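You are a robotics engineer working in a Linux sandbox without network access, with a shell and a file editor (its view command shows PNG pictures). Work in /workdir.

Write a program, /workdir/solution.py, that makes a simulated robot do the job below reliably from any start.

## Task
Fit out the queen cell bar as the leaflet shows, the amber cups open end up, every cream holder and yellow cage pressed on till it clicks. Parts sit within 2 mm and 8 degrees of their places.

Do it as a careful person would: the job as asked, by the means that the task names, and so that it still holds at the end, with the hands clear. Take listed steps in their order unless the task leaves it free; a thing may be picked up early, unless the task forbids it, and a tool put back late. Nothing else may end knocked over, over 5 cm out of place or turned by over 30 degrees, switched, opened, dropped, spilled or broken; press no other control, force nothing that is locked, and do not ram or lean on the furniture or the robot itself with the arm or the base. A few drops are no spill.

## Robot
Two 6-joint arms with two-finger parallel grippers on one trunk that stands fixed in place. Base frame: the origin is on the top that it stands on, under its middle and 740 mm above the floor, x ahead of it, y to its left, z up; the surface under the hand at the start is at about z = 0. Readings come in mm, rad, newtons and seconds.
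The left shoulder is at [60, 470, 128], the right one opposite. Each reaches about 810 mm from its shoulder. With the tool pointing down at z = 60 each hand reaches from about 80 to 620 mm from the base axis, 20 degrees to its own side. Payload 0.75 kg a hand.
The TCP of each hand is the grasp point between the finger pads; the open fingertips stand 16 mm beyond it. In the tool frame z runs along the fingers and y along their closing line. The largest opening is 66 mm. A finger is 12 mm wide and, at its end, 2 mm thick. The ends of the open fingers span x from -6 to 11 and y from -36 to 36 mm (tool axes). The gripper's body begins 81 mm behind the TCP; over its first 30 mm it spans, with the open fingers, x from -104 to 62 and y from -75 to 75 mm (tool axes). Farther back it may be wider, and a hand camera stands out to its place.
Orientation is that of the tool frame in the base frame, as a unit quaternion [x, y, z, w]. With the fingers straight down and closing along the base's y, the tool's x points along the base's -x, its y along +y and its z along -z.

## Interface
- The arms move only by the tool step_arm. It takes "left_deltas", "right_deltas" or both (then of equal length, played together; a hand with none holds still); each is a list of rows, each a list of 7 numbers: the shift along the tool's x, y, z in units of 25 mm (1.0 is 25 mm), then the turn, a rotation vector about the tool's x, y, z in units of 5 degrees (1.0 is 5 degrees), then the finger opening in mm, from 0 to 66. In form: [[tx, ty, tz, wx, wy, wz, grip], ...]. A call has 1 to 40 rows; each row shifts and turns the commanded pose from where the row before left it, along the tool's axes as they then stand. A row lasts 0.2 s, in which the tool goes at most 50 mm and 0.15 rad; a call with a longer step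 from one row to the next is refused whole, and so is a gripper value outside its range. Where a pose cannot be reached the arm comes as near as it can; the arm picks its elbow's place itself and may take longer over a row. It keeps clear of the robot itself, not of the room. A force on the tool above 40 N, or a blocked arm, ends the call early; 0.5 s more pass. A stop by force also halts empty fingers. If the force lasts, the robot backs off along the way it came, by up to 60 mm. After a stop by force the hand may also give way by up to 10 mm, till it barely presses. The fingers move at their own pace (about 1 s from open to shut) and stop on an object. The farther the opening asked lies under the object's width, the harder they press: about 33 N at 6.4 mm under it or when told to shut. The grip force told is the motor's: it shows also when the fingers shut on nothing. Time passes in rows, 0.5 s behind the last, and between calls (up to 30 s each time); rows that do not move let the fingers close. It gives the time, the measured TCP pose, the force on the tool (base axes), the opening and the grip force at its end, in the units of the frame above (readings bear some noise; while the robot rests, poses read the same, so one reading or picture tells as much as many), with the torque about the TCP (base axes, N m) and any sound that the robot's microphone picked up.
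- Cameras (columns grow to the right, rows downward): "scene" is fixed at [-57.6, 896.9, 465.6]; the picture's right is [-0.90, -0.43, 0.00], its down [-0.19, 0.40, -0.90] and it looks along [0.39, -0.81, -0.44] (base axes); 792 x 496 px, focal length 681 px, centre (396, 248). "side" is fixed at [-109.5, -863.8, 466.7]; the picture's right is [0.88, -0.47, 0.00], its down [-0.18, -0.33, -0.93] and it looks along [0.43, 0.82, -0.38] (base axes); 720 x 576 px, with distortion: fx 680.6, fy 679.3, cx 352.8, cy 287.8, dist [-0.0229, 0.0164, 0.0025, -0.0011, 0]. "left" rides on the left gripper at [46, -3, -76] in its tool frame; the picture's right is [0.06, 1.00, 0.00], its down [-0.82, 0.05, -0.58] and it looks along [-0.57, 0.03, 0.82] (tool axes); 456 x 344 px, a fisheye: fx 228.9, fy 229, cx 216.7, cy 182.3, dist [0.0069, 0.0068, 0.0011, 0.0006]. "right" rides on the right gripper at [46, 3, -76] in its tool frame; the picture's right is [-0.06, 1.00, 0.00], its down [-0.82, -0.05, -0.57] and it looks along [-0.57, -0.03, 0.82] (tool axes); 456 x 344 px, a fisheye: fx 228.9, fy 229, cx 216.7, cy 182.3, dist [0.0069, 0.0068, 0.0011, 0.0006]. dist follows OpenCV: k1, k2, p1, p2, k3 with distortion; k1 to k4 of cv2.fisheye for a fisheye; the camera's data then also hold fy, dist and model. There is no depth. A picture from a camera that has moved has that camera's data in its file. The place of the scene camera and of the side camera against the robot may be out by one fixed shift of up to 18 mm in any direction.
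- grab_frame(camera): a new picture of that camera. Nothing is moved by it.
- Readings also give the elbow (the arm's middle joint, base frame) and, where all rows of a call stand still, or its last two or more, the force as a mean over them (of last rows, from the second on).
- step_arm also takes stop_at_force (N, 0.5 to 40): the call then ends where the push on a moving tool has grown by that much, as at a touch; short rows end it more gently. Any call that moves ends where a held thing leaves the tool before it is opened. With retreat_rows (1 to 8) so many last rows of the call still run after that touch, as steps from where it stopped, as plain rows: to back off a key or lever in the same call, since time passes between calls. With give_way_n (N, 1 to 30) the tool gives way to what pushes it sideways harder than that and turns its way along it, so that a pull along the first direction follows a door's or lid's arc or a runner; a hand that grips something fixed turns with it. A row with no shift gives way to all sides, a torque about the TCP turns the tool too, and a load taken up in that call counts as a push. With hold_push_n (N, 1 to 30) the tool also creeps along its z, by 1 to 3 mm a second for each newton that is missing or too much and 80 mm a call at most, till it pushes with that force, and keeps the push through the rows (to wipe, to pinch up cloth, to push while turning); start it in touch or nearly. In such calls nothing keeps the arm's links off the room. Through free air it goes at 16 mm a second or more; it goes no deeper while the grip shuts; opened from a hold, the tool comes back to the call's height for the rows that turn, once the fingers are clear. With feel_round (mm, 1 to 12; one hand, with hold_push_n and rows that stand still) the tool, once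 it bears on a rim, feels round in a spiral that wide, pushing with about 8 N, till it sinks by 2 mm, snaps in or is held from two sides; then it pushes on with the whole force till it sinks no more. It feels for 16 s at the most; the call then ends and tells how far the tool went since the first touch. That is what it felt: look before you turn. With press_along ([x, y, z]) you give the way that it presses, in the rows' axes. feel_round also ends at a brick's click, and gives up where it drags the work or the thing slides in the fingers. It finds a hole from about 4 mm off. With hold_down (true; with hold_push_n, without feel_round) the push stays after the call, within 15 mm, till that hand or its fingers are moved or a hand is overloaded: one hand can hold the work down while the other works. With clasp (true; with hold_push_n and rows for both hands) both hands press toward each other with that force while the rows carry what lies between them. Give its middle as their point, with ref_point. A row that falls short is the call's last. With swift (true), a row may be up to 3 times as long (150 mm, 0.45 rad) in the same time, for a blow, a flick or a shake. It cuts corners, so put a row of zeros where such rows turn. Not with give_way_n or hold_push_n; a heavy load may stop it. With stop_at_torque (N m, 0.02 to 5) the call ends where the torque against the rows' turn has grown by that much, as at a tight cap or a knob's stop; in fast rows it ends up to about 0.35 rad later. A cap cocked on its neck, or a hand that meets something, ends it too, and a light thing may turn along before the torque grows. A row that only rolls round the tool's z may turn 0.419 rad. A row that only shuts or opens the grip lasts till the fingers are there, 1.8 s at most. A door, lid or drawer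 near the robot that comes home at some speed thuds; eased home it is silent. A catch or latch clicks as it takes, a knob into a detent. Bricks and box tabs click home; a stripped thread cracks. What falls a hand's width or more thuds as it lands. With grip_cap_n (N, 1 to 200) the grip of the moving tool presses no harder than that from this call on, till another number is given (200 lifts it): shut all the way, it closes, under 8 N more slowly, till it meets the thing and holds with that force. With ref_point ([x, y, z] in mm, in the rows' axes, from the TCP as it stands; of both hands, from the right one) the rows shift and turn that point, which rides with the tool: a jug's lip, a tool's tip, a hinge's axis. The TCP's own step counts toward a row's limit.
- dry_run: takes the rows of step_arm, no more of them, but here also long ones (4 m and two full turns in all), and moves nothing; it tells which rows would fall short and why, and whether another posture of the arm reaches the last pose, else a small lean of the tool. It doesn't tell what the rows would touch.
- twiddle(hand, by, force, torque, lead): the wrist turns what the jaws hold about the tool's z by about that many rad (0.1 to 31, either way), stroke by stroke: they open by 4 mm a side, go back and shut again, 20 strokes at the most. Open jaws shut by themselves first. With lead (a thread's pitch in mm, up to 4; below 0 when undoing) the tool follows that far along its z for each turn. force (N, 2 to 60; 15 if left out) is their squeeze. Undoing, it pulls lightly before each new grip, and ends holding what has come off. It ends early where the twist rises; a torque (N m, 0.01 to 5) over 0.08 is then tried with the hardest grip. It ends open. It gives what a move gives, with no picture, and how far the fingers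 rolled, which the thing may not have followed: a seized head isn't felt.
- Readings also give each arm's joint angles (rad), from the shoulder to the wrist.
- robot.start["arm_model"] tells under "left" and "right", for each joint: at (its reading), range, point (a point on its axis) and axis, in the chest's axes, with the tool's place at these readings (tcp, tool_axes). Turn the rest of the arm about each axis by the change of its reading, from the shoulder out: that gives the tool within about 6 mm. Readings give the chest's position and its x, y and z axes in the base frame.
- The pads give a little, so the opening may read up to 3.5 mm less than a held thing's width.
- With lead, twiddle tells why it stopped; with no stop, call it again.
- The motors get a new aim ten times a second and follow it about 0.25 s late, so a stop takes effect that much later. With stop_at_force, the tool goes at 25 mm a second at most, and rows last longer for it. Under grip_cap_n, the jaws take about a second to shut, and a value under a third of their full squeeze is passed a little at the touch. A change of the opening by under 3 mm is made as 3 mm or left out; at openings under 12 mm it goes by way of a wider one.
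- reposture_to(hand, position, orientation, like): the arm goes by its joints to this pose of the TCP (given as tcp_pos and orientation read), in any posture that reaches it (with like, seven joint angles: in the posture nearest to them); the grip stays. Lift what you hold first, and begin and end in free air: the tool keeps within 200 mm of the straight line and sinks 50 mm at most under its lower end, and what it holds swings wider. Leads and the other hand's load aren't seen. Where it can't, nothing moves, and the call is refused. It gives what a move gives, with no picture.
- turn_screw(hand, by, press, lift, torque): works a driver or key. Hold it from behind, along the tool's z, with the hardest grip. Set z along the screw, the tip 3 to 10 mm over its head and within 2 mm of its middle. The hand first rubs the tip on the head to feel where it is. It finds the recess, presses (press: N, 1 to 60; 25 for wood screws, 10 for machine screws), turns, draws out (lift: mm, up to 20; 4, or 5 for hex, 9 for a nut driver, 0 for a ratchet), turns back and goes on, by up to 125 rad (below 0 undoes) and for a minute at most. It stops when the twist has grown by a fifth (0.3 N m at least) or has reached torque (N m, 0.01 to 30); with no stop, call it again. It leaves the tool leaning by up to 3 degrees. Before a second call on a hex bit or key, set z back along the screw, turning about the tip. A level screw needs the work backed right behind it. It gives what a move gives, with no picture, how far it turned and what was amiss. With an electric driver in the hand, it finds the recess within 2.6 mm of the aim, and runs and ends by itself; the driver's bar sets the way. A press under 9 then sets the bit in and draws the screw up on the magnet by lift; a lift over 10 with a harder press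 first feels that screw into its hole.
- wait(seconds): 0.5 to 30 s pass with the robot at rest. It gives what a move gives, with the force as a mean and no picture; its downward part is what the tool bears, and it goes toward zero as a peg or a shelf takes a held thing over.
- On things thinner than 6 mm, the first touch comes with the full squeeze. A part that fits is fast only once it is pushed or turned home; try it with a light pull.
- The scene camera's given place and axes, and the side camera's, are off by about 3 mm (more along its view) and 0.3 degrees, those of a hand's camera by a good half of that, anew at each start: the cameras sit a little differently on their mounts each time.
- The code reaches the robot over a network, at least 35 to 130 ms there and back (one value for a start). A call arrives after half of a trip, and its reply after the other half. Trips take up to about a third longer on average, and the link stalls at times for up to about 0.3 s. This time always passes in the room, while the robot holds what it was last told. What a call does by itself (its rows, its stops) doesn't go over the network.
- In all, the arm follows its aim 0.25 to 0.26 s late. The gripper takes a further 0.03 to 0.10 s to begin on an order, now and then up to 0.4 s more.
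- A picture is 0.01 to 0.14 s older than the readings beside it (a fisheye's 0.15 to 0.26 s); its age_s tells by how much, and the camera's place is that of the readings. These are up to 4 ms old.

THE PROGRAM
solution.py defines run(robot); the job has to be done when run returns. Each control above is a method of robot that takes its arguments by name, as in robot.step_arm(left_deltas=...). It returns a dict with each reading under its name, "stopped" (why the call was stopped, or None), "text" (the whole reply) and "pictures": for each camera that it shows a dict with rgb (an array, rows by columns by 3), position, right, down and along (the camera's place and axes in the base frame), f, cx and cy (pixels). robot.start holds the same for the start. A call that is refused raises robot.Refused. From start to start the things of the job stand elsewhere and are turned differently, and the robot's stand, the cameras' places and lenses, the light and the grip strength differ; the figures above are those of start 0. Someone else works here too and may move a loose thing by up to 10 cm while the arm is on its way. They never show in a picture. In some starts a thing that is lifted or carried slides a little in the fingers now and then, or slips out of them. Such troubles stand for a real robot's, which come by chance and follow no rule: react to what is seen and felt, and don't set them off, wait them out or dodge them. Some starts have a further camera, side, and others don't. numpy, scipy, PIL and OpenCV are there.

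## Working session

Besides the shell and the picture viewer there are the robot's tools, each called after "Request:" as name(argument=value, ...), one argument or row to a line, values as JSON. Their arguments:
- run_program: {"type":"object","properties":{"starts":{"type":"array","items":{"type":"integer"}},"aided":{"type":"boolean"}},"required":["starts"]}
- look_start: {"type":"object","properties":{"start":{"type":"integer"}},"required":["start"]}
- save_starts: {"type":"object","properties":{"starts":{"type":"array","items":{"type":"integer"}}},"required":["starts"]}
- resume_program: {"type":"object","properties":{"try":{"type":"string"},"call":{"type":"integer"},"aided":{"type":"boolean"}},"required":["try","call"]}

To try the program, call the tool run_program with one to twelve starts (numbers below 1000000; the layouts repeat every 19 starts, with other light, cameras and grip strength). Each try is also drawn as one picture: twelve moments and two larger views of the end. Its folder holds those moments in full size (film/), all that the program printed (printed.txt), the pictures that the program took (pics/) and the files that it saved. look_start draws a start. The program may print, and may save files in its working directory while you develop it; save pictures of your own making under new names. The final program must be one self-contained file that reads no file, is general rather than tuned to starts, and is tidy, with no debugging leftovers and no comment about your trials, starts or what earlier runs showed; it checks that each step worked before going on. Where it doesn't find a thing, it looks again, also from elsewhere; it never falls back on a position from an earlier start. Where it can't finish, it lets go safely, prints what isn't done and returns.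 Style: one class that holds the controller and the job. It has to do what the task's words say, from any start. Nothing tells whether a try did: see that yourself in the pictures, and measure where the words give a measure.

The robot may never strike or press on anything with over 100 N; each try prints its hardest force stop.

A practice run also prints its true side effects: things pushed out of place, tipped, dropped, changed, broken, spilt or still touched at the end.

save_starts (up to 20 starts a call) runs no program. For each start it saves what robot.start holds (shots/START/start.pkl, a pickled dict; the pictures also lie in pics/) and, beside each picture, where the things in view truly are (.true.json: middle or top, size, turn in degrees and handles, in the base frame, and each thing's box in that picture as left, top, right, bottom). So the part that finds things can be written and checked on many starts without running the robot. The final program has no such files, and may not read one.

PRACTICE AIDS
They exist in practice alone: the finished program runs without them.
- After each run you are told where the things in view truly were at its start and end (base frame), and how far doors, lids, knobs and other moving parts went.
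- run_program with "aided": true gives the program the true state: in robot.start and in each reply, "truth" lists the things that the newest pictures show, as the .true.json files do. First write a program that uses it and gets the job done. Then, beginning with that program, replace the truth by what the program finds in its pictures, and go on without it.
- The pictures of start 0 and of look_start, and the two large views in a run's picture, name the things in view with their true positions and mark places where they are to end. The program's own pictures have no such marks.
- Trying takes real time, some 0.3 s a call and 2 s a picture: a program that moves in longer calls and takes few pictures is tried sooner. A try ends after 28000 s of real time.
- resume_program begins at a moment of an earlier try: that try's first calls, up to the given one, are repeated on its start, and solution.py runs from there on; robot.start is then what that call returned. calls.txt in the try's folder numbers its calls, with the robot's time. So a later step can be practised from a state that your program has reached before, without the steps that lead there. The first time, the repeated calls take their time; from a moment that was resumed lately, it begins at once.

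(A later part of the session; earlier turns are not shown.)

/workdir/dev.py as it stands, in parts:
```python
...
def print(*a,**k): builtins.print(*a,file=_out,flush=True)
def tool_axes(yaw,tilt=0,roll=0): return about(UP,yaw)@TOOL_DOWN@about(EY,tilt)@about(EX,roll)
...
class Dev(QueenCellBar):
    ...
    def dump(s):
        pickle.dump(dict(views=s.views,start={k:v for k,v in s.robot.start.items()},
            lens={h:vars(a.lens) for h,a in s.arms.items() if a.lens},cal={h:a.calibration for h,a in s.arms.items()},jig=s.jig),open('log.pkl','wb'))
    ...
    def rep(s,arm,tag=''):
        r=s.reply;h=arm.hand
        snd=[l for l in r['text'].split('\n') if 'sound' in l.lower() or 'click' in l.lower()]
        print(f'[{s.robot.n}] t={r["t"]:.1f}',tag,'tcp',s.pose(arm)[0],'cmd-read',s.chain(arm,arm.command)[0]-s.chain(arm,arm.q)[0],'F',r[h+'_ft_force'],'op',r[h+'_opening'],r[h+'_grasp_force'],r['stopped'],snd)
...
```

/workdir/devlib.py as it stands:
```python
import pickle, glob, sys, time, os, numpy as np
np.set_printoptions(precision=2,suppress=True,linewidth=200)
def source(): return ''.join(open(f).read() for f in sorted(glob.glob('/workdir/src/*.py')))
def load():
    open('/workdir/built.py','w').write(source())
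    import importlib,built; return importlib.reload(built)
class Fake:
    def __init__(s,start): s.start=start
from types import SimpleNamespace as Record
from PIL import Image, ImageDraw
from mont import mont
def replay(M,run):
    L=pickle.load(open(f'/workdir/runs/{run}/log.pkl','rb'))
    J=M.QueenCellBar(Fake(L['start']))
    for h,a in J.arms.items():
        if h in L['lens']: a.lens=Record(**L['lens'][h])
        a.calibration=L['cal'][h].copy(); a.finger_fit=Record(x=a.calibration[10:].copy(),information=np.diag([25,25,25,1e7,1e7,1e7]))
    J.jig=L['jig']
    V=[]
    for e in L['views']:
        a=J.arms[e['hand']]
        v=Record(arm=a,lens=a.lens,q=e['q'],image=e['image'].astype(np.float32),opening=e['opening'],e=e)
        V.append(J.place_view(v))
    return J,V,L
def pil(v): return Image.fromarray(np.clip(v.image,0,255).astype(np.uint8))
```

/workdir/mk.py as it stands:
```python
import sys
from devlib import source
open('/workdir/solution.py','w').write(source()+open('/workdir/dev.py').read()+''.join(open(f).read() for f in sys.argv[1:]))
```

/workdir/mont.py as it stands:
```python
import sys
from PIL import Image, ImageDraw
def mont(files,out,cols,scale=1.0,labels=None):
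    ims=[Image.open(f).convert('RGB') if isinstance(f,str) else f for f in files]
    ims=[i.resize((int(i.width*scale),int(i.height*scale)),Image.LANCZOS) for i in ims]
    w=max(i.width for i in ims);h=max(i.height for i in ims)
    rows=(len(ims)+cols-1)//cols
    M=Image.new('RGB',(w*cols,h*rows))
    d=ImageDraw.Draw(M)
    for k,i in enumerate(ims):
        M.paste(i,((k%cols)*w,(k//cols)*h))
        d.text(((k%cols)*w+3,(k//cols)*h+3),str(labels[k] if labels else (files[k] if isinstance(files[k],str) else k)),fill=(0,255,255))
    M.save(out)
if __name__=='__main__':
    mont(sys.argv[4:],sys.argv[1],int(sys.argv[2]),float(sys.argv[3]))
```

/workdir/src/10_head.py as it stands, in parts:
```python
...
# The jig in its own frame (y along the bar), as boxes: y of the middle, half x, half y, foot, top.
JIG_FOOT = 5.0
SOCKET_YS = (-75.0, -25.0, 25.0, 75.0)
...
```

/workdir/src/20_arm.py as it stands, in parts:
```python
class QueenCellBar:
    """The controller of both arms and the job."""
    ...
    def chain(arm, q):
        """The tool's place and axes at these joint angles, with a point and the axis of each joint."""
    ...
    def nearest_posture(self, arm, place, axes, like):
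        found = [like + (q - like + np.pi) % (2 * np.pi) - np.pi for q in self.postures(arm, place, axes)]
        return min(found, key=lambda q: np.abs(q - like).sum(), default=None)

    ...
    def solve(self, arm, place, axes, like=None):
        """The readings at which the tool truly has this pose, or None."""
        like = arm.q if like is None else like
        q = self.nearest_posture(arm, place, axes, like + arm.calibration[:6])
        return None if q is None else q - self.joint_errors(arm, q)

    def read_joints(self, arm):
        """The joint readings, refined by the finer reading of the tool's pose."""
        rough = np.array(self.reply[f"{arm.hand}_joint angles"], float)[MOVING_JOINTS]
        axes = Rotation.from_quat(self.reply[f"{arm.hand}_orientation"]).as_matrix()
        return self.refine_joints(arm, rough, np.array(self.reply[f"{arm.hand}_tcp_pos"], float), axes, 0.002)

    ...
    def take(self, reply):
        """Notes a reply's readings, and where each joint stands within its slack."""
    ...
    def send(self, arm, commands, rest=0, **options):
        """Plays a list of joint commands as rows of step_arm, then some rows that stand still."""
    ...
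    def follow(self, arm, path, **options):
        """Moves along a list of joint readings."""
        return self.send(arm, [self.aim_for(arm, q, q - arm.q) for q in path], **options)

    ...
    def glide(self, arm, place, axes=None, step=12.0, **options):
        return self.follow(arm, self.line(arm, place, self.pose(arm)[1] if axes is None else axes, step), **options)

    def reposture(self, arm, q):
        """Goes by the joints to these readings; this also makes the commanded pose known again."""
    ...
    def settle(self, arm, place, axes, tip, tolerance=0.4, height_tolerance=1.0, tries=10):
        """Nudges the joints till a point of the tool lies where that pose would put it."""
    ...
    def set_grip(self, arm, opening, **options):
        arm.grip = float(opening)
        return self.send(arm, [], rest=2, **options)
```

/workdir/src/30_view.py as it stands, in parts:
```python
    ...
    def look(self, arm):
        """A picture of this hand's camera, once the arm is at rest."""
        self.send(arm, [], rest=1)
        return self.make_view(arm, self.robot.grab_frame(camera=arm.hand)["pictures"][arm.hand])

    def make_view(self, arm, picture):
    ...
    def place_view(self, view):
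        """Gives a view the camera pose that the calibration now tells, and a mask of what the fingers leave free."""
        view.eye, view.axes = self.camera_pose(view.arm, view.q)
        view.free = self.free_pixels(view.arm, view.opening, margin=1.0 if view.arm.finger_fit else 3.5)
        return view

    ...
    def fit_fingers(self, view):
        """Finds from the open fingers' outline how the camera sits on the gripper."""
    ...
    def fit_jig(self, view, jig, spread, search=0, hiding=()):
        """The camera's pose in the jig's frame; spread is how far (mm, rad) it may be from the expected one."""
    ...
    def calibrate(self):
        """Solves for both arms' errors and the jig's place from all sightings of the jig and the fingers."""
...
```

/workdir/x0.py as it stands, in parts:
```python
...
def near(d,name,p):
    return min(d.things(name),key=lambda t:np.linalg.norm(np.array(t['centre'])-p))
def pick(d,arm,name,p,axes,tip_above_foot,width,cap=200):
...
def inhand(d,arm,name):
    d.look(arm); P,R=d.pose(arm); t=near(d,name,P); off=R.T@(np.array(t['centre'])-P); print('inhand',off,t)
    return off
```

```bash
cd /workdir && cat $(ls -d runs/* | tail -1)/out.txt
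```

```text
seek 0.47517264 [296.    -6.    -0.07]
seek 0.50861394 [296.     0.    -0.14]
left [260.92   2.83 170.7 ] q [ 1.27  0.48  1.11 -0.25  1.48  1.28] n 272 share 0.96 pre [-6.94 10.48  2.63] jig [304.77  -7.87  -0.1 ]
left [315.79  10.02 136.15] q [1.06 0.64 0.94 0.01 1.59 0.53] n 226 share 0.98 pre [ 3.71 -7.18  2.48] jig [301.92   0.93  -0.01]
left [311.47  43.93 107.65] q [ 1.07  0.5   1.27 -0.07  1.33  0.99] n 218 share 0.83 pre [ 0.36 -0.89  0.85] jig [301.54   0.62  -0.01]
left [266.77  -8.78  89.9 ] q [ 1.36  0.67  1.13 -0.51  1.43  1.71] n 174 share 0.89 pre [-2.58  1.14 -3.36] jig [302.28   0.34  -0.  ]
left [276.6   37.52  91.72] q [ 1.1   0.17  2.02  0.14  0.24 -0.06] n 160 share 0.91 pre [ 0.54  1.68 -0.95] jig [301.08  -0.53  -0.01]
left [279.44   3.95 129.99] q [ 1.25  0.64  0.98 -0.31  1.6  -0.43] n 186 share 0.81 pre [-0.41 -0.26  0.36] jig [301.2   -0.58  -0.01]
left [298.55  30.42 135.24] q [ 1.07  0.53  1.12  0.01  1.49 -1.29] n 169 share 0.80 pre [ 0.84 -1.18  1.34] jig [300.81   0.17  -0.01]
left [339.79  46.58  94.41] q [ 0.87  0.85  0.75  0.32  1.85 -0.19] n 137 share 0.70 pre [-2.16 -0.81  2.38] jig [300.23   0.96  -0.01]
left [252.48   1.7   77.92] q [ 1.47  0.56  1.46 -0.85  1.24  1.63] n 108 share 0.60 pre [ 0.03  2.1  -2.01] jig [299.78   1.24  -0.01]
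left [-0.   -0.42  0.73 -0.41 -0.05  5.35] [-0.77 -0.49  9.98 -5.28] [-0.9  -1.04 -1.96] [-0.35  0.13 -0.06] [10.57  1.58  7.81 49.03  7.28  6.84 11.99 19.37  7.95]
right [264.5   -2.19 171.02] q [ 1.26  0.47  1.11 -0.25  1.48  1.27] n 267 share 0.94 pre [-3.5  -3.33  9.42] jig [300.84   1.84  -0.01]
right [309.89 -16.77 136.46] q [ 1.08  0.62  0.99 -0.06  1.53  0.54] n 206 share 0.93 pre [ 2.84 -1.85  0.6 ] jig [302.99   2.91  -0.  ]
right [311.68 -40.59 108.13] q [ 1.09  0.51  1.27 -0.15  1.32  1.09] n 199 share 0.76 pre [ 0.57 -0.11  0.54] jig [302.91   2.88  -0.  ]
right [267.68  11.98  90.22] q [ 1.38  0.69  1.11 -0.59  1.43  1.8 ] n 170 share 0.85 pre [-1.44  0.11 -2.45] jig [303.99   3.49  -0.  ]
right [278.55 -34.39  91.94] q [1.12 0.18 2.02 0.05 0.23 0.07] n 152 share 0.89 pre [-0.13 -1.8  -1.19] jig [303.97   3.31  -0.  ]
right [282.    -1.15 130.83] q [ 1.27  0.67  0.95 -0.36  1.6  -0.34] n 184 share 0.80 pre [0.35 0.4  1.26] jig [304.05   3.24  -0.  ]
right [300.99 -27.54 136.15] q [ 1.1   0.55  1.11 -0.08  1.48 -1.18] n 162 share 0.77 pre [ 3.83  0.04 -0.7 ] jig [304.05   3.31  -0.  ]
right [342.88 -43.19  95.19] q [ 0.89  0.88  0.71  0.24  1.85 -0.08] n 148 share 0.76 pre [-2.73  0.99  1.91] jig [303.31   2.88  -0.  ]
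nofit
right [-1.38 -0.49 -0.67  3.88  1.22 -0.72] [-0.35  0.37  4.62 -1.02] [ 0.23  0.97 -1.33] [ 0.13 -0.15  0.12] [10.46  1.46  7.87 47.9   7.85  6.79 12.62 19.94  7.61  2.19  1.5   0.76 14.37  3.21  5.19  4.93 17.39]
settle [0.04 0.1  0.11]
[88] t=111.8 gripped tcp [327.68 224.67  25.88] cmd-read [ 1.48 -2.61  9.53] F [4.7, -5.1, 0.4] op 20.9 32.9 None []
{'name': 'cream cup holder', 'centre': [323.0, 222.0, 13.0], 'size': [22.0, 22.0, 16.0], 'yaw': 37.0, 'tilt': 0, 'foot_top_z': [5.0, 21.0]}
[91] t=114.8 lifted tcp [325.13 228.24 103.34] cmd-read [ 5.87 -2.5  13.96] F [0.7, 0.6, -3.5] op 20.9 33.2 None []
inhand [ 3.73 -4.84 12.11] {'name': 'cream cup holder', 'centre': [321.0, 225.0, 93.0], 'size': [22.0, 22.0, 16.0], 'yaw': 36.0, 'tilt': 1, 'foot_top_z': [85.0, 100.0]}
socket [303.56  77.88  37.8 ]
inhand [ 5.81 -4.7  14.29] {'name': 'cream cup holder', 'centre': [301.0, 78.0, 111.0], 'size': [22.0, 22.0, 16.0], 'yaw': 36.0, 'tilt': 1, 'foot_top_z': [103.0, 119.0]}
inhand [ 5.4  -4.89 14.34] {'name': 'cream cup holder', 'centre': [303.0, 77.0, 59.0], 'size': [22.0, 22.0, 16.0], 'yaw': 36.0, 'tilt': 0, 'foot_top_z': [51.0, 67.0]}
[-0.51  1.78 -0.02]
inhand [ 6.26 -4.42 14.39] {'name': 'cream cup holder', 'centre': [303.0, 77.0, 56.0], 'size': [22.0, 22.0, 16.0], 'yaw': 36.0, 'tilt': 1, 'foot_top_z': [48.0, 64.0]}
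[112] t=131.6 down tcp [310.06  81.75  69.06] cmd-read [ 1.11 -5.76  8.89] F [-4.2, 7.8, 0.0] op 20.9 32.7 None []
[113] t=132.8 down tcp [310.16  81.35  68.57] cmd-read [ 1.02 -5.39  7.87] F [-2.6, 4.8, 1.3] op 20.9 32.7 None []
    {'name': 'cream cup holder', 'centre': [304.0, 79.0, 54.0], 'size': [22.0, 22.0, 16.0], 'yaw': 36.0, 'tilt': 1, 'foot_top_z': [46.0, 62.0]}
[116] t=134.8 down tcp [310.48  80.54  67.48] cmd-read [ 0.73 -4.6   7.46] F [-1.6, 2.8, 0.7] op 20.9 33.1 None []
[117] t=136.0 down tcp [310.78  80.05  67.08] cmd-read [ 0.46 -4.14  6.36] F [-1.6, 3.9, 1.0] op 20.9 32.9 None []
    {'name': 'cream cup holder', 'centre': [304.0, 78.0, 52.0], 'size': [22.0, 22.0, 16.0], 'yaw': 36.0, 'tilt': 1, 'foot_top_z': [44.0, 60.0]}
[120] t=138.0 down tcp [311.18  79.44  66.79] cmd-read [ 0.07 -3.55  5.15] F [-1.8, 1.9, 2.3] op 20.9 32.6 None []
[121] t=139.2 down tcp [311.7   78.22  65.21] cmd-read [-0.41 -2.37  5.23] F [0.6, 0.4, 2.4] op 20.9 32.9 None []
    {'name': 'cream cup holder', 'centre': [305.0, 76.0, 50.0], 'size': [22.0, 22.0, 16.0], 'yaw': 36.0, 'tilt': 0, 'foot_top_z': [43.0, 58.0]}
[124] t=141.2 down tcp [312.09  78.03  64.41] cmd-read [-0.79 -2.2   4.51] F [0.9, -0.5, 3.0] op 20.9 32.9 None []
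[125] t=142.3 down tcp [311.9   78.02  63.41] cmd-read [-0.58 -2.22  4.01] F [0.1, 0.4, 5.9] op 20.9 33.1 None []
    {'name': 'cream cup holder', 'centre': [305.0, 76.0, 49.0], 'size': [22.0, 22.0, 16.0], 'yaw': 36.0, 'tilt': 0, 'foot_top_z': [41.0, 57.0]}
[128] t=144.3 down tcp [311.89  78.03  63.42] cmd-read [-0.56 -2.25  2.49] F [0.1, 0.3, 8.0] op 20.9 32.8 None []
[129] t=145.5 down tcp [312.1   77.63  63.42] cmd-read [-0.74 -1.87  0.98] F [0.7, 0.5, 11.5] op 20.9 33.0 None []
    {'name': 'cream cup holder', 'centre': [306.0, 75.0, 49.0], 'size': [22.0, 22.0, 16.0], 'yaw': 36.0, 'tilt': 0, 'foot_top_z': [41.0, 57.0]}
[132] t=147.5 down tcp [312.41  77.23  63.33] cmd-read [-1.03 -1.5  -0.44] F [0.3, 1.3, 11.3] op 20.9 33.5 None []
[133] t=148.6 down tcp [312.8   76.73  63.13] cmd-read [-1.41 -1.02 -1.75] F [2.4, -1.0, 11.4] op 20.9 33.0 None []
    {'name': 'cream cup holder', 'centre': [306.0, 74.0, 48.0], 'size': [22.0, 22.0, 16.0], 'yaw': 36.0, 'tilt': 3, 'foot_top_z': [40.0, 57.0]}
[136] t=150.6 down tcp [313.01  76.72  62.63] cmd-read [-1.6  -1.04 -2.76] F [1.7, 0.3, 11.4] op 20.9 32.7 None []
[137] t=151.8 down tcp [313.41  76.32  62.33] cmd-read [-1.99 -0.66 -3.97] F [1.4, 1.0, 12.8] op 20.9 32.8 None []
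    {'name': 'cream cup holder', 'centre': [307.0, 74.0, 48.0], 'size': [22.0, 22.0, 16.0], 'yaw': 35.0, 'tilt': 9, 'foot_top_z': [38.0, 58.0]}
[140] t=153.8 down tcp [313.71  76.01  61.82] cmd-read [-2.26 -0.38 -4.98] F [0.4, 0.8, 11.6] op 20.9 33.4 None []
[141] t=155.0 down tcp [314.42  75.61  60.54] cmd-read [-2.96  0.   -5.2 ] F [0.6, 1.1, 13.0] op 20.9 32.9 None []
    {'name': 'cream cup holder', 'centre': [308.0, 73.0, 46.0], 'size': [22.0, 22.0, 16.0], 'yaw': 36.0, 'tilt': 18, 'foot_top_z': [34.0, 59.0]}
t: 155.7
left_tcp_pos: [311.7, 71.0, 57.7]
left_orientation: [0.222, 0.975, -0.013, 0.01]
left_ft_force: [1.2, -0.2, 13.4]
left_mean force: [0.77, 0.46, 12.15]
left_moment: [0.12, 0.16, -0.07]
left_opening: 20.9
left_grasp_force: 33.5
left_joint angles: [1.005, 0.463, 0.0, 1.492, 0.005, 1.155, 0.557]
left_elbow: [159.8, 312.0, 370.0]
right_tcp_pos: [256.6, -386.6, 245.3]
right_orientation: [-0.001, 0.999, -0.031, 0.011]
right_ft_force: [0.6, 0.9, 0.4]
right_mean force: [0.24, 0.69, -0.05]
right_moment: [-0.01, 0.02, -0.05]
right_opening: 66.0
right_grasp_force: 0.0
right_joint angles: [0.461, -0.476, 0.0, 1.972, -0.065, 1.655, 0.454]
right_elbow: [-15.9, -507.8, 422.1]
left joints allow a turn about the tool's z of: [3.491, -2.443]
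chest position: [0.1, 0.1, 127.9]
chest axes: [[1.0, 0.0, 0.0001], [0.0, 1.0, 0.0], [-0.0001, 0.0, 1.0]]
[144] t=157.2 open tcp [314.75  81.8   53.16] cmd-read [-3.35 -6.2   2.19] F [-0.2, 4.3, 9.9] op 38.9 0.0 None []
{'name': 'cream cup holder', 'centre': [390.0, 61.0, 8.0], 'size': [22.0, 22.0, 16.0], 'yaw': -4.0, 'tilt': 0, 'foot_top_z': [0.0, 16.0]}
```

```bash
cd /workdir && cat >> x0.py <<'E'
def quickstart(d,run):
    L=pickle.load(open(f'/workdir/runs/{run}/log.pkl','rb'))
    for h,arm in d.arms.items():
        d.reposture(arm,arm.q); arm.calibration=L['cal'][h].copy(); arm.finger_fit=True; d.look(arm)
        d.glide(arm,np.array([250,np.sign(arm.shoulder[1])*380,250.]),tool_axes(0),step=30)
    d.jig=L['jig']
def snd(d): return [l for l in d.reply['text'].split('\n') if not l.startswith(('left','right','chest','t:'))]
E
cat > x1.py <<'E'
def experiment(d):
    quickstart(d,'007_start0')
    arm=d.arms['left']; axes=tool_axes(-20)
    for p,sy,err,mode in [([325,227,13],75,0,'step'),([275,463,8],25,1.5,'step'),([359,495,8],-25,0,'push'),([414,-68,8],-75,3,'feel')]:
        if mode=='feel':
            d.glide(arm,np.array([250,380,250.]),tool_axes(0),step=30); arm=d.arms['right']; axes=tool_axes(20)
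        off=pick(d,arm,'holder',p,axes,3,22)
        S=np.array([300+err,sy,41.]); print('=======',S,mode)
        place=S+[0,0,8+14]-axes@off
        d.glide(arm,place+[0,0,50],axes,step=20)
        d.glide(arm,place,axes,step=6); offs=[inhand(d,arm,'holder')]
        for k in range(2):
            place=S+[0,0,8+8-3*k]-axes@np.mean(offs,0); d.settle(arm,place,axes,off,0.6); offs.append(inhand(d,arm,'holder'))
        off=np.mean(offs,0); place=S+[0,0,8+2]-axes@off;print('place',place, d.settle(arm,place,axes,off,0.5))
        d.rep(arm,'hover')
        if mode=='step':
            for k in range(8):
                d.follow(arm,[d.solve(arm,place-[0,0,1.5*(k+1)],axes)],rest=2)
                d.rep(arm,'down'); d.look(arm); print('   ',near(d,'holder',S),snd(d))
            for k in range(12):
                P,R=d.chain(arm,arm.command)[:2]
                d.send(arm,[d.nearest_posture(arm,P-[0,0,2],R,arm.command)],rest=2); s=snd(d)
                d.rep(arm,'push'); d.look(arm); print('   ',near(d,'holder',S),s)
                if d.reply['stopped'] or d.reply[arm.hand+'_ft_force'][2]>32: break
        elif mode=='push':
            d.glide(arm,place-[0,0,3],axes,step=1)
            d.send(arm,[],rest=20,hold_push_n=25); d.rep(arm,'push'); print(snd(d))
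        else:
            d.glide(arm,place-[0,0,2],axes,step=1)
            d.send(arm,[],rest=10,hold_push_n=25,feel_round=4); d.rep(arm,'push'); print(snd(d))
        d.look(arm); print('   ',near(d,'holder',S))
        if mode=='step': d.follow(arm,[arm.q]);arm.bias[:]=0; d.follow(arm,[arm.q]); d.rep(arm,'relax')
        d.set_grip(arm,40); d.rep(arm,'open'); 
        d.take(d.robot.step_arm(**{arm.hand+'_deltas':[[0,0,-0.4,0,0,0,40]]*5})); d.reposture(arm,arm.q); d.look(arm); print(near(d,'holder',S))
E
python3 mk.py x0.py x1.py
```

```text
(no output)
```

Request:
run_program(
  starts=[0],
  aided=true,
)

```text
start 0: the program ran to its end; ended at 281 s after 334 calls; force stops 0; side effects: none; picture: runs/008_start0/film.png
truly, at the start (base frame, mm): amber cell cup middle [529.0, 314.0, 7.0], turned -157.0 degrees; amber cell cup middle [280.0, 326.0, 12.0], turned -144.0 degrees; amber cell cup middle [267.0, 255.0, 12.0], turned -161.0 degrees; amber cell cup middle [240.0, 212.0, 12.0], turned -100.0 degrees; cream cup holder middle [359.0, 495.0, 8.0], turned -147.0 degrees; yellow roller cage middle [276.0, -359.0, 12.0], turned 105.0 degrees; cream cup holder middle [275.0, 463.0, 8.0], turned -74.0 degrees; yellow roller cage middle [422.0, -8.0, 12.0], turned -56.0 degrees; cream cup holder middle [325.0, 227.0, 13.0], turned 38.0 degrees; yellow roller cage middle [443.0, -408.0, 12.0], turned 53.0 degrees; cream cup holder middle [414.0, -68.0, 8.0], turned 120.0 degrees; yellow roller cage middle [374.0, -464.0, 12.0], turned -100.0 degrees; green parts board middle [283.0, 281.0, 3.0], turned -100.0 degrees; leaflet middle [641.0, 43.0, 133.0], turned -99.0 degrees; peg board middle [360.0, -300.0, 11.0], turned -90.0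 degrees
truly, at the end (base frame, mm): amber cell cup middle [529.0, 314.0, 7.0], turned -157.0 degrees; amber cell cup middle [280.0, 326.0, 12.0], turned -144.0 degrees; amber cell cup middle [267.0, 255.0, 12.0], turned -161.0 degrees; amber cell cup middle [240.0, 212.0, 12.0], turned -100.0 degrees; cream cup holder middle [300.0, -25.0, 42.0], turned -149.0 degrees; yellow roller cage middle [276.0, -359.0, 12.0], turned 105.0 degrees; cream cup holder middle [300.0, 25.0, 42.0], turned -73.0 degrees; yellow roller cage middle [422.0, -8.0, 12.0], turned -56.0 degrees; cream cup holder middle [300.0, 75.0, 42.0], turned 38.0 degrees; yellow roller cage middle [443.0, -408.0, 12.0], turned 53.0 degrees; cream cup holder middle [300.0, -75.0, 42.0], turned 122.0 degrees; yellow roller cage middle [374.0, -464.0, 12.0], turned -100.0 degrees; peg board middle [360.0, -300.0, 11.0], turned -90.0 degrees; green parts board middle [283.0, 281.0, 3.0], turned -100.0 degrees; leaflet middle [641.0, 43.0, 133.0], turned -99.0 degrees
```

```bash
cd /workdir && cat > o.sh <<'E'
cat $(ls -d runs/* | tail -1)/out.txt | sed -e "s/'name': '[a-z ]*', //; s/'size': \[[^]]*\], //; s/'centre': //; s/foot_top_z/z/; s/\.0\([],]\)/\1/g"
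E
sh o.sh
```

```text
settle [ 0.01 -0.51 -0.18]
[22] t=19.6 gripped tcp [327.18 226.76  25.38] cmd-read [ 4.24 -3.19 10.17] F [1.3, -1.2, -0.4] op 20.9 33.5 None []
{[324, 224, 13], 'yaw': 38, 'tilt': 0, 'z': [5, 21]}
[25] t=22.6 lifted tcp [327.25 226.24 103.36] cmd-read [ 5.09 -3.36 15.07] F [-0.5, 1.1, -3.7] op 20.9 33.0 None []
inhand [ 2.01 -4.13 11.66] {[324, 223, 92], 'yaw': 38, 'tilt': 0, 'z': [84, 100]}
======= [300.  75.  41.] step
inhand [ 4.72 -4.35 13.89] {[297, 73, 62], 'yaw': 38, 'tilt': 0, 'z': [54, 70]}
inhand [ 4.55 -4.69 13.99] {[300, 75, 56], 'yaw': 38, 'tilt': 0, 'z': [48, 64]}
inhand [ 4.56 -4.61 13.41] {[300, 75, 55], 'yaw': 38, 'tilt': 0, 'z': [47, 62]}
place [305.89  77.7   64.76] [ 0.44 -0.18 -0.63]
[48] t=40.4 hover tcp [305.63  77.71  65.34] cmd-read [ 4.45 -3.53  9.76] F [-4.8, 7.4, -0.4] op 20.9 32.8 None []
[49] t=41.6 down tcp [306.13  77.39  62.81] cmd-read [-0.08 -3.04 15.25] F [5, -7.7, -0.2] op 20.9 33.1 None []
    {[300, 75, 49], 'yaw': 38, 'tilt': 3, 'z': [40, 57]} []
[52] t=43.6 down tcp [306.04  77.39  62.71] cmd-read [-0.21 -2.75 14.3 ] F [4.8, -7.6, -0.6] op 20.9 32.4 None []
    {[300, 75, 49], 'yaw': 38, 'tilt': 3, 'z': [40, 57]} []
[55] t=45.6 down tcp [305.93  77.59  61.7 ] cmd-read [2.17 0.34 2.59] F [-0.9, -1.4, 4.8] op 20.9 32.7 None []
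    {[300, 75, 48], 'yaw': 38, 'tilt': 3, 'z': [39, 56]} []
[58] t=47.6 down tcp [306.03  77.49  60.11] cmd-read [2.04 0.55 1.26] F [1.4, -2.5, 9.6] op 20.9 32.8 None []
    {[300, 75, 46], 'yaw': 38, 'tilt': 2, 'z': [38, 55]} []
[61] t=49.5 down tcp [306.12  77.59  60.  ] cmd-read [ 3.57 -2.15  1.53] F [-4.8, 6.4, 6.5] op 20.9 32.2 None []
    {[300, 75, 46], 'yaw': 38, 'tilt': 3, 'z': [38, 55]} []
[64] t=51.6 down tcp [306.03  77.39  58.53] cmd-read [-1.1  -0.3  -5.02] F [-1.9, 3.9, 13.5] op 20.9 33.2 None []
    {[300, 75, 45], 'yaw': 38, 'tilt': 3, 'z': [36, 53]} []
[67] t=53.6 down tcp [305.74  77.47  55.54] cmd-read [ 2.1   1.87 -6.27] F [-1.3, -0.1, 17.9] op 20.9 33.1 None []
    {[300, 75, 42], 'yaw': 38, 'tilt': 3, 'z': [34, 50]} []
[70] t=55.6 down tcp [305.74  77.46  55.43] cmd-read [ 2.21  2.18 -9.01] F [-3.4, 3.3, 19] op 20.9 33.1 None []
    {[300, 75, 42], 'yaw': 38, 'tilt': 2, 'z': [34, 50]} []
[73] t=57.5 push tcp [305.73  77.48  55.23] cmd-read [  2.22   2.16 -10.81] F [-3.2, 4.7, 18.6] op 20.9 32.6 None []
    {[300, 75, 42], 'yaw': 38, 'tilt': 1, 'z': [34, 50]} []
[76] t=59.5 push tcp [305.73  77.47  55.02] cmd-read [  2.23   2.17 -12.61] F [-3, 3.7, 22.8] op 20.9 33.0 None []
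    {[300, 75, 42], 'yaw': 38, 'tilt': 1, 'z': [34, 50]} []
[79] t=61.5 push tcp [305.92  77.48  54.72] cmd-read [  2.03   2.16 -14.31] F [-3.2, 5.1, 24.7] op 20.9 32.8 None []
    {[300, 75, 42], 'yaw': 38, 'tilt': 0, 'z': [34, 50]} []
[82] t=63.5 push tcp [306.12  77.56  54.33] cmd-read [  1.83   2.08 -15.92] F [-4.4, 6.1, 26.2] op 20.9 33.0 None []
    {[300, 75, 42], 'yaw': 38, 'tilt': 0, 'z': [34, 49]} []
[85] t=65.5 push tcp [306.52  77.55  53.32] cmd-read [  1.43   2.09 -16.9 ] F [-4.8, 6, 28.1] op 20.9 33.1 None []
    {[300, 75, 42], 'yaw': 38, 'tilt': 0, 'z': [34, 49]} []
[88] t=67.5 push tcp [306.53  77.55  53.32] cmd-read [  1.43   2.09 -18.9 ] F [-5.2, 6.9, 30.7] op 20.9 33.4 None []
    {[300, 75, 42], 'yaw': 38, 'tilt': 0, 'z': [34, 49]} []
[91] t=69.5 push tcp [306.43  77.55  53.33] cmd-read [  1.52   2.09 -20.92] F [-5.7, 8.1, 34.3] op 20.9 33.3 None []
    {[300, 75, 42], 'yaw': 38, 'tilt': 0, 'z': [34, 49]} []
    {[300, 75, 42], 'yaw': 38, 'tilt': 0, 'z': [34, 49]}
[97] t=72.7 relax tcp [306.53  77.76  53.51] cmd-read [ 1.77 -1.41  5.92] F [-1.5, 2.7, 0.9] op 20.9 33.1 None []
[98] t=73.8 open tcp [305.95  76.26  53.32] cmd-read [2.37 0.08 6.13] F [-0.2, -1, 1.1] op 40.0 0.0 None []
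{[300, 75, 42], 'yaw': 38, 'tilt': 0, 'z': [34, 50]}
settle [0.16 0.3  0.7 ]
[112] t=86.9 gripped tcp [276.55 461.86  18.48] cmd-read [1.03 0.09 0.77] F [0.4, 0, 3.7] op 20.9 33.0 None []
{[275, 461, 8], 'yaw': -74, 'tilt': 0, 'z': [0, 16]}
[115] t=90.1 lifted tcp [276.31 462.23  96.86] cmd-read [ 6.02 -0.    8.57] F [0, -1.2, -3.5] op 20.9 34.0 None []
inhand [ 1.99 -2.04  9.37] {[274, 461, 88], 'yaw': -74, 'tilt': 0, 'z': [80, 95]}
======= [301.5  25.   41. ] step
inhand [ 7.11 -4.29 14.54] {[296, 24, 58], 'yaw': -73, 'tilt': 1, 'z': [50, 65]}
inhand [ 7.82 -4.69 14.59] {[300, 24, 57], 'yaw': -74, 'tilt': 2, 'z': [48, 65]}
inhand [ 7.22 -4.63 15.33] {[302, 25, 53], 'yaw': -74, 'tilt': 1, 'z': [45, 61]}
place [309.99  26.74  65.82] [-0.28 -1.1   0.22]
[155] t=124.1 hover tcp [310.35  27.83  65.55] cmd-read [ 2.65 -2.37 17.96] F [2.1, -3.9, -1.4] op 20.9 33.4 None []
[156] t=125.3 down tcp [311.85  26.73  65.57] cmd-read [ 0.33 -5.46 10.33] F [-1.2, 4.3, -0.2] op 20.9 33.6 None []
    {[304, 25, 50], 'yaw': -73, 'tilt': 1, 'z': [43, 58]} []
[159] t=127.3 down tcp [310.16  27.1   63.08] cmd-read [-1.61 -2.61  6.07] F [1.5, -1.1, 2.7] op 20.9 32.7 None []
    {[302, 26, 48], 'yaw': -74, 'tilt': 1, 'z': [40, 56]} []
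[162] t=129.3 down tcp [308.97  26.29  62.69] cmd-read [-0.58 -2.15  4.48] F [0.6, -0.7, 4.6] op 20.9 32.9 None []
    {[300, 25, 47], 'yaw': -74, 'tilt': 3, 'z': [39, 56]} []
[165] t=131.2 down tcp [308.79  26.28  61.18] cmd-read [ 3.35 -0.24  3.14] F [1.2, -2.9, 10.6] op 20.9 33.1 None []
    {[300, 25, 46], 'yaw': -74, 'tilt': 3, 'z': [37, 54]} []
[168] t=133.2 down tcp [309.08  26.2   59.78] cmd-read [4.26 0.32 1.5 ] F [0.7, -2.1, 11.1] op 20.9 33.4 None []
    {[300, 25, 45], 'yaw': -73, 'tilt': 3, 'z': [36, 53]} []
[171] t=135.2 down tcp [309.07  26.29  59.68] cmd-read [ 6.12  0.8  -1.36] F [-3.4, 2.9, 12.4] op 20.9 33.0 None []
    {[300, 25, 45], 'yaw': -73, 'tilt': 3, 'z': [36, 53]} []
[174] t=137.2 down tcp [308.78  26.47  59.48] cmd-read [ 6.89  1.86 -6.41] F [-4, 4.2, 14.2] op 20.9 33.4 None []
    {[300, 25, 44], 'yaw': -73, 'tilt': 3, 'z': [36, 53]} []
[177] t=139.2 down tcp [308.78  26.47  56.69] cmd-read [ 8.07  2.22 -9.26] F [-3.8, 1.8, 20.2] op 20.9 32.9 None []
    {[300, 25, 42], 'yaw': -73, 'tilt': 3, 'z': [33, 51]} []
[180] t=141.2 push tcp [308.78  26.46  56.18] cmd-read [  8.06   2.23 -10.76] F [-4.6, 3.8, 21.5] op 20.9 33.2 None []
    {[300, 25, 42], 'yaw': -73, 'tilt': 1, 'z': [34, 50]} []
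[183] t=143.2 push tcp [308.68  26.27  55.78] cmd-read [  8.16   2.42 -12.36] F [-4.3, 3.8, 23.2] op 20.9 33.1 None []
    {[300, 25, 42], 'yaw': -73, 'tilt': 1, 'z': [34, 50]} []
[186] t=145.2 push tcp [308.88  26.28  55.38] cmd-read [  7.97   2.41 -13.96] F [-4.6, 5.2, 23.3] op 20.9 33.0 None []
    {[300, 25, 42], 'yaw': -73, 'tilt': 1, 'z': [34, 50]} []
[189] t=147.2 push tcp [309.38  26.16  54.88] cmd-read [  7.47   2.53 -15.46] F [-6, 5.9, 24.5] op 20.9 33.1 None []
    {[300, 25, 42], 'yaw': -73, 'tilt': 0, 'z': [34, 50]} []
[192] t=149.1 push tcp [309.67  25.87  54.09] cmd-read [  7.17   2.81 -16.66] F [-5.7, 8, 26.9] op 20.9 33.1 None []
    {[300, 25, 42], 'yaw': -73, 'tilt': 0, 'z': [34, 50]} []
[195] t=151.1 push tcp [309.58  25.87  53.99] cmd-read [  7.27   2.81 -18.56] F [-6.7, 8.4, 27.9] op 20.9 32.8 None []
    {[300, 25, 42], 'yaw': -73, 'tilt': 0, 'z': [34, 49]} []
[198] t=153.1 push tcp [309.58  25.87  53.99] cmd-read [  7.27   2.81 -20.56] F [-7.4, 9.9, 31.1] op 20.9 32.6 None []
    {[300, 25, 42], 'yaw': -73, 'tilt': 0, 'z': [34, 49]} []
[201] t=155.1 push tcp [309.57  25.88  53.99] cmd-read [  7.27   2.8  -22.56] F [-7.2, 10.7, 32.7] op 20.9 33.0 None []
    {[300, 25, 42], 'yaw': -73, 'tilt': 0, 'z': [34, 49]} []
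    {[300, 25, 42], 'yaw': -73, 'tilt': 0, 'z': [34, 49]}
[207] t=158.2 relax tcp [309.66  26.    54.18] cmd-read [ 2.9  -0.97  7.98] F [-2.6, 1.6, 4.1] op 20.9 32.8 None []
[208] t=159.4 open tcp [309.57  25.8   54.08] cmd-read [ 3.   -0.77  8.08] F [-1.5, 1.5, 0.8] op 39.8 0.1 None []
{[300, 25, 42], 'yaw': -73, 'tilt': 0, 'z': [34, 49]}
settle [-0.24 -0.14 -0.41]
[226] t=176.2 gripped tcp [362.9  493.38  20.79] cmd-read [ 6.01 -0.39  4.9 ] F [-3.5, 0.4, -0.4] op 20.7 32.3 None []
{[359, 493, 8], 'yaw': -148, 'tilt': 0, 'z': [0, 16]}
[229] t=179.1 lifted tcp [361.46 492.62  99.24] cmd-read [ 6.49  2.48 10.83] F [-1.1, -0.3, -4.4] op 20.7 33.1 None []
inhand [ 3.95 -2.18 12.55] {[357, 492, 87], 'yaw': -148, 'tilt': 0, 'z': [79, 95]}
======= [300. -25.  41.] push
inhand [10.92 -4.49 17.17] {[293, -26, 65], 'yaw': -148, 'tilt': 0, 'z': [57, 73]}
inhand [11.76 -3.95 17.58] {[300, -24, 57], 'yaw': -148, 'tilt': 1, 'z': [50, 65]}
inhand [11.33 -3.7  17.51] {[300, -24, 52], 'yaw': -148, 'tilt': 1, 'z': [44, 60]}
place [312.04 -25.07  68.42] [-0.36 -0.27 -0.12]
[259] t=206.4 hover tcp [312.23 -24.87  68.65] cmd-read [-0.51 -3.12 20.56] F [6.3, -12.8, 0.2] op 20.7 33.2 None []
[261] t=212.3 push tcp [313.12 -25.46  55.41] cmd-read [ 1.36 -0.4  16.23] F [-4.5, 9.4, 26.5] op 20.7 32.7 None []
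['heard: snap']
    {[300, -25, 42], 'yaw': -149, 'tilt': 1, 'z': [34, 50]}
[264] t=214.9 open tcp [309.81 -33.63  56.05] cmd-read [ 4.76  7.71 15.63] F [-3.9, 3.4, 21.8] op 39.6 0.0 None []
{[300, -25, 42], 'yaw': -149, 'tilt': 0, 'z': [34, 50]}
settle [ 0.59  0.66 -2.34]
[291] t=240.8 gripped tcp [418.86 -69.43  22.3 ] cmd-read [ -1.5    7.8  -10.18] F [-13.1, -14.8, 22.3] op 20.9 32.8 None []
{[417, -72, 8], 'yaw': 120, 'tilt': 0, 'z': [0, 16]}
[294] t=243.8 lifted tcp [414.48 -62.48  82.03] cmd-read [ 1.89  5.04 25.27] F [0.6, -0.7, -3.9] op 20.7 32.8 None []
inhand [ 2.52 -2.1  14.85] {[413, -65, 68], 'yaw': 121, 'tilt': 1, 'z': [60, 77]}
======= [303. -75.  41.] feel
inhand [ 1.4  -1.57 12.69] {[303, -74, 65], 'yaw': 120, 'tilt': 1, 'z': [57, 73]}
inhand [ 1.78 -1.99 13.35] {[303, -76, 55], 'yaw': 120, 'tilt': 0, 'z': [47, 63]}
inhand [ 2.28 -1.78 13.75] {[302, -75, 52], 'yaw': 121, 'tilt': 1, 'z': [44, 61]}
place [304.1  -72.71  64.26] [-0.56 -0.79 -0.91]
[325] t=267.5 hover tcp [304.67 -71.91  65.17] cmd-read [ 2.09  1.38 15.36] F [3.5, 7, -1] op 20.7 33.0 None []
[327] t=275.9 push tcp [301.45 -72.82  54.99] cmd-read [ 1.6   3.15 21.41] F [0.4, 2, 1] op 20.7 33.5 stopped in row 10 (right hand): it sank and bears again, or is held from two sides; the commanded pose is now the measured one []
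['the right tool went since the first touch: [-1.8, -0.1, -5.9]', 'heard: snap', 'stopped in row 10 (right hand): it sank and bears again, or is held from two sides; the commanded pose is now the measured one']
    {[301, -75, 42], 'yaw': 122, 'tilt': 5, 'z': [33, 51]}
[330] t=278.1 open tcp [300.96 -72.4   55.03] cmd-read [ 2.1   2.75 21.41] F [-0.2, -0.7, 0.4] op 39.6 0.0 None []
{[300, -75, 42], 'yaw': 122, 'tilt': 5, 'z': [34, 51]}
```

```bash
cd /workdir && sed -i 's/^JIG_FOOT = 5.0/JIG_FOOT = 0.9/' src/10_head.py && cat > cal2.py <<'E'
from devlib import *
M=load()
out={}
for run,jig in (('004_start0',[300,0,0.]),('004_start19',[300,0,0.]),('004_start1',[296.7,0,0.])):
    L=pickle.load(open(f'runs/{run}/log.pkl','rb'))
    J=M.QueenCellBar(Fake(L[0])); J.jig=np.array(jig); V=[]
    for h,a in J.arms.items():
        v=J.make_view(a,L[0]['pictures'][h]); a.finger_fit=J.fit_fingers(v); a.calibration[10:]=a.finger_fit.x
    prev={}
    for e in L:
        if e['tag']=='pic':
            h=list(e['pictures'])[0]; a=J.arms[h]; J.reply=e; a.q=J.read_joints(a)
            v=J.make_view(a,e['pictures'][h]); v.e=e; v.prev=prev.get(h,v.q); prev[h]=v.q; V.append(v)
    for it in range(3):
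        J.jig_sightings=[] if it else J.jig_sightings
        S=[]
        for v in V:
            J.place_view(v); n=sum(f.arm is v.arm for f in J.jig_sightings) if it==0 else 99
            f=J.fit_jig(v,J.jig,(15,.1) if n<3 else (4,.02),search=25 if n<3 else 8)
            if f is not None and f.share>0.7:
                f.settled=it>0; f.view=v; J.jig_sightings.append(f)
                if it==0 and n<8: J.calibrate()
        J.calibrate()
    print(run,len(J.jig_sightings),J.jig)
    for a in J.arms.values(): print(np.degrees(a.calibration[:6]),a.calibration[6:10]*1e3,a.calibration[10:13],np.degrees(a.calibration[13:]),'ff',a.finger_fit.x[:3],np.degrees(a.finger_fit.x[3:]))
    print(np.array([f.misfit for f in J.jig_sightings]).round())
    out[run]=dict(start={k:v for k,v in L[0].items() if k!='pictures'},lens={h:vars(a.lens) for h,a in J.arms.items()},ff={h:(a.finger_fit.x,a.finger_fit.information) for h,a in J.arms.items()},jig=jig,
        S=[dict(hand=f.arm.hand,q=f.q,prev=f.view.prev,eye=f.eye,axes=f.axes,info=f.information,count=f.count,F=f.view.e[f.arm.hand+'_ft_force'],Mo=f.view.e[f.arm.hand+'_moment']) for f in J.jig_sightings])
pickle.dump(out,open('S.pkl','wb'))
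E
time python3 cal2.py
```

```text
004_start0 62 [301.5    1.56   0.  ]
[-0.16 -0.43 -0.26 -0.24  0.13  6.18] [0.68 2.7  5.03 8.61] [-0.36 -0.62 -0.94] [-0.26 -0.28  0.16] ff [-0.91 -0.71 -0.84] [ 0.   -0.04 -0.04]
[-1.39 -0.64 -0.69  4.15  0.91 -0.99] [-0.05  3.39  8.66  4.28] [ 0.2   0.64 -0.14] [ 0.06 -0.31 -0.05] ff [-0.14  0.75 -0.78] [-0.06 -0.06  0.07]
[ 21.   3.   6.   5.   2.   7.  16.  10.   6.   9.   4.  14.   6.   4.  19.   8.  17.   4.   7.  14.   2.  11.  11.   2.  19.  13.  11.   8.   6.  17.   7.   4.  11.   7.   8.  11.   4.   5.  11.
  10.   8.  14.  11.   9.   9.   7.   5.   1.   4.   9.  10.   3.  15.   7.  12.   6.   6.  19.   8. 104.   1.   7.]
004_start19 66 [301.07   1.8    0.  ]
[-0.11 -0.24 -0.   -0.14  0.23  6.05] [0.33 1.23 5.58 1.96] [-1.06  1.27  1.28] [ 0.11 -0.22  0.07] ff [-1.41  0.86  1.16] [-0.01 -0.01 -0.08]
[-1.42 -0.28 -0.85  4.26  0.97 -0.88] [-0.52  3.93  5.   -0.97] [ 0.11  1.25 -0.62] [-0.13 -0.15 -0.11] ff [-0.07  1.56 -1.21] [-0.08 -0.03  0.02]
[ 14.   2.   3.   5.   2.   2.   5.   4.   1.  17.  32.   1.   3.   2.   3.   1.   9.   5.  13.   1.   2.  28.   2.   4.   3.   3.   3.   2.   1.   6.   9.   1.   9.   3.   2.  10.   3.   3.  10.
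   2.   6.   9.   9.   7.  16.   7.   9.   3.   7.   8.   2.   3.  18.   5.   5.   4.   6.   4.   5.   3.   2.  15.   3. 200.   1.   4.]
004_start1 62 [297.79   0.35   0.  ]
[-0.02  0.02 -0.19 -0.23  0.96  1.01] [-0.26  2.01  1.41  5.44] [ 0.08 -1.13  0.8 ] [-0.15 -0.39  0.03] ff [-0.3  -1.16  0.42] [ 0.04 -0.07 -0.1 ]
[ 0.2   0.06 -0.34 -0.77  1.26  2.22] [-0.55  0.6   2.1  -0.91] [-1.58 -0.12  1.35] [ 0.01 -0.17  0.02] ff [-1.83 -0.07  1.12] [-0.05 -0.04  0.07]
[12.  1.  3.  6.  1.  9.  4.  3.  5.  2.  2.  6.  2.  1.  3. 23.  6.  0. 15. 10.  2. 15.  2.  3.  6.  3. 11.  5.  1.  4.  8.  3.  2.  4.  1.  9. 12.  2.  4.  7. 12. 21.  9.  1.  0.  4.  3.  2.  3.
  3.  5. 20.  3.  1. 16.  2. 24.  6.  1. 43.  0.  3.]
real	0m42.612s
user	0m42.066s
sys	0m0.816s
```

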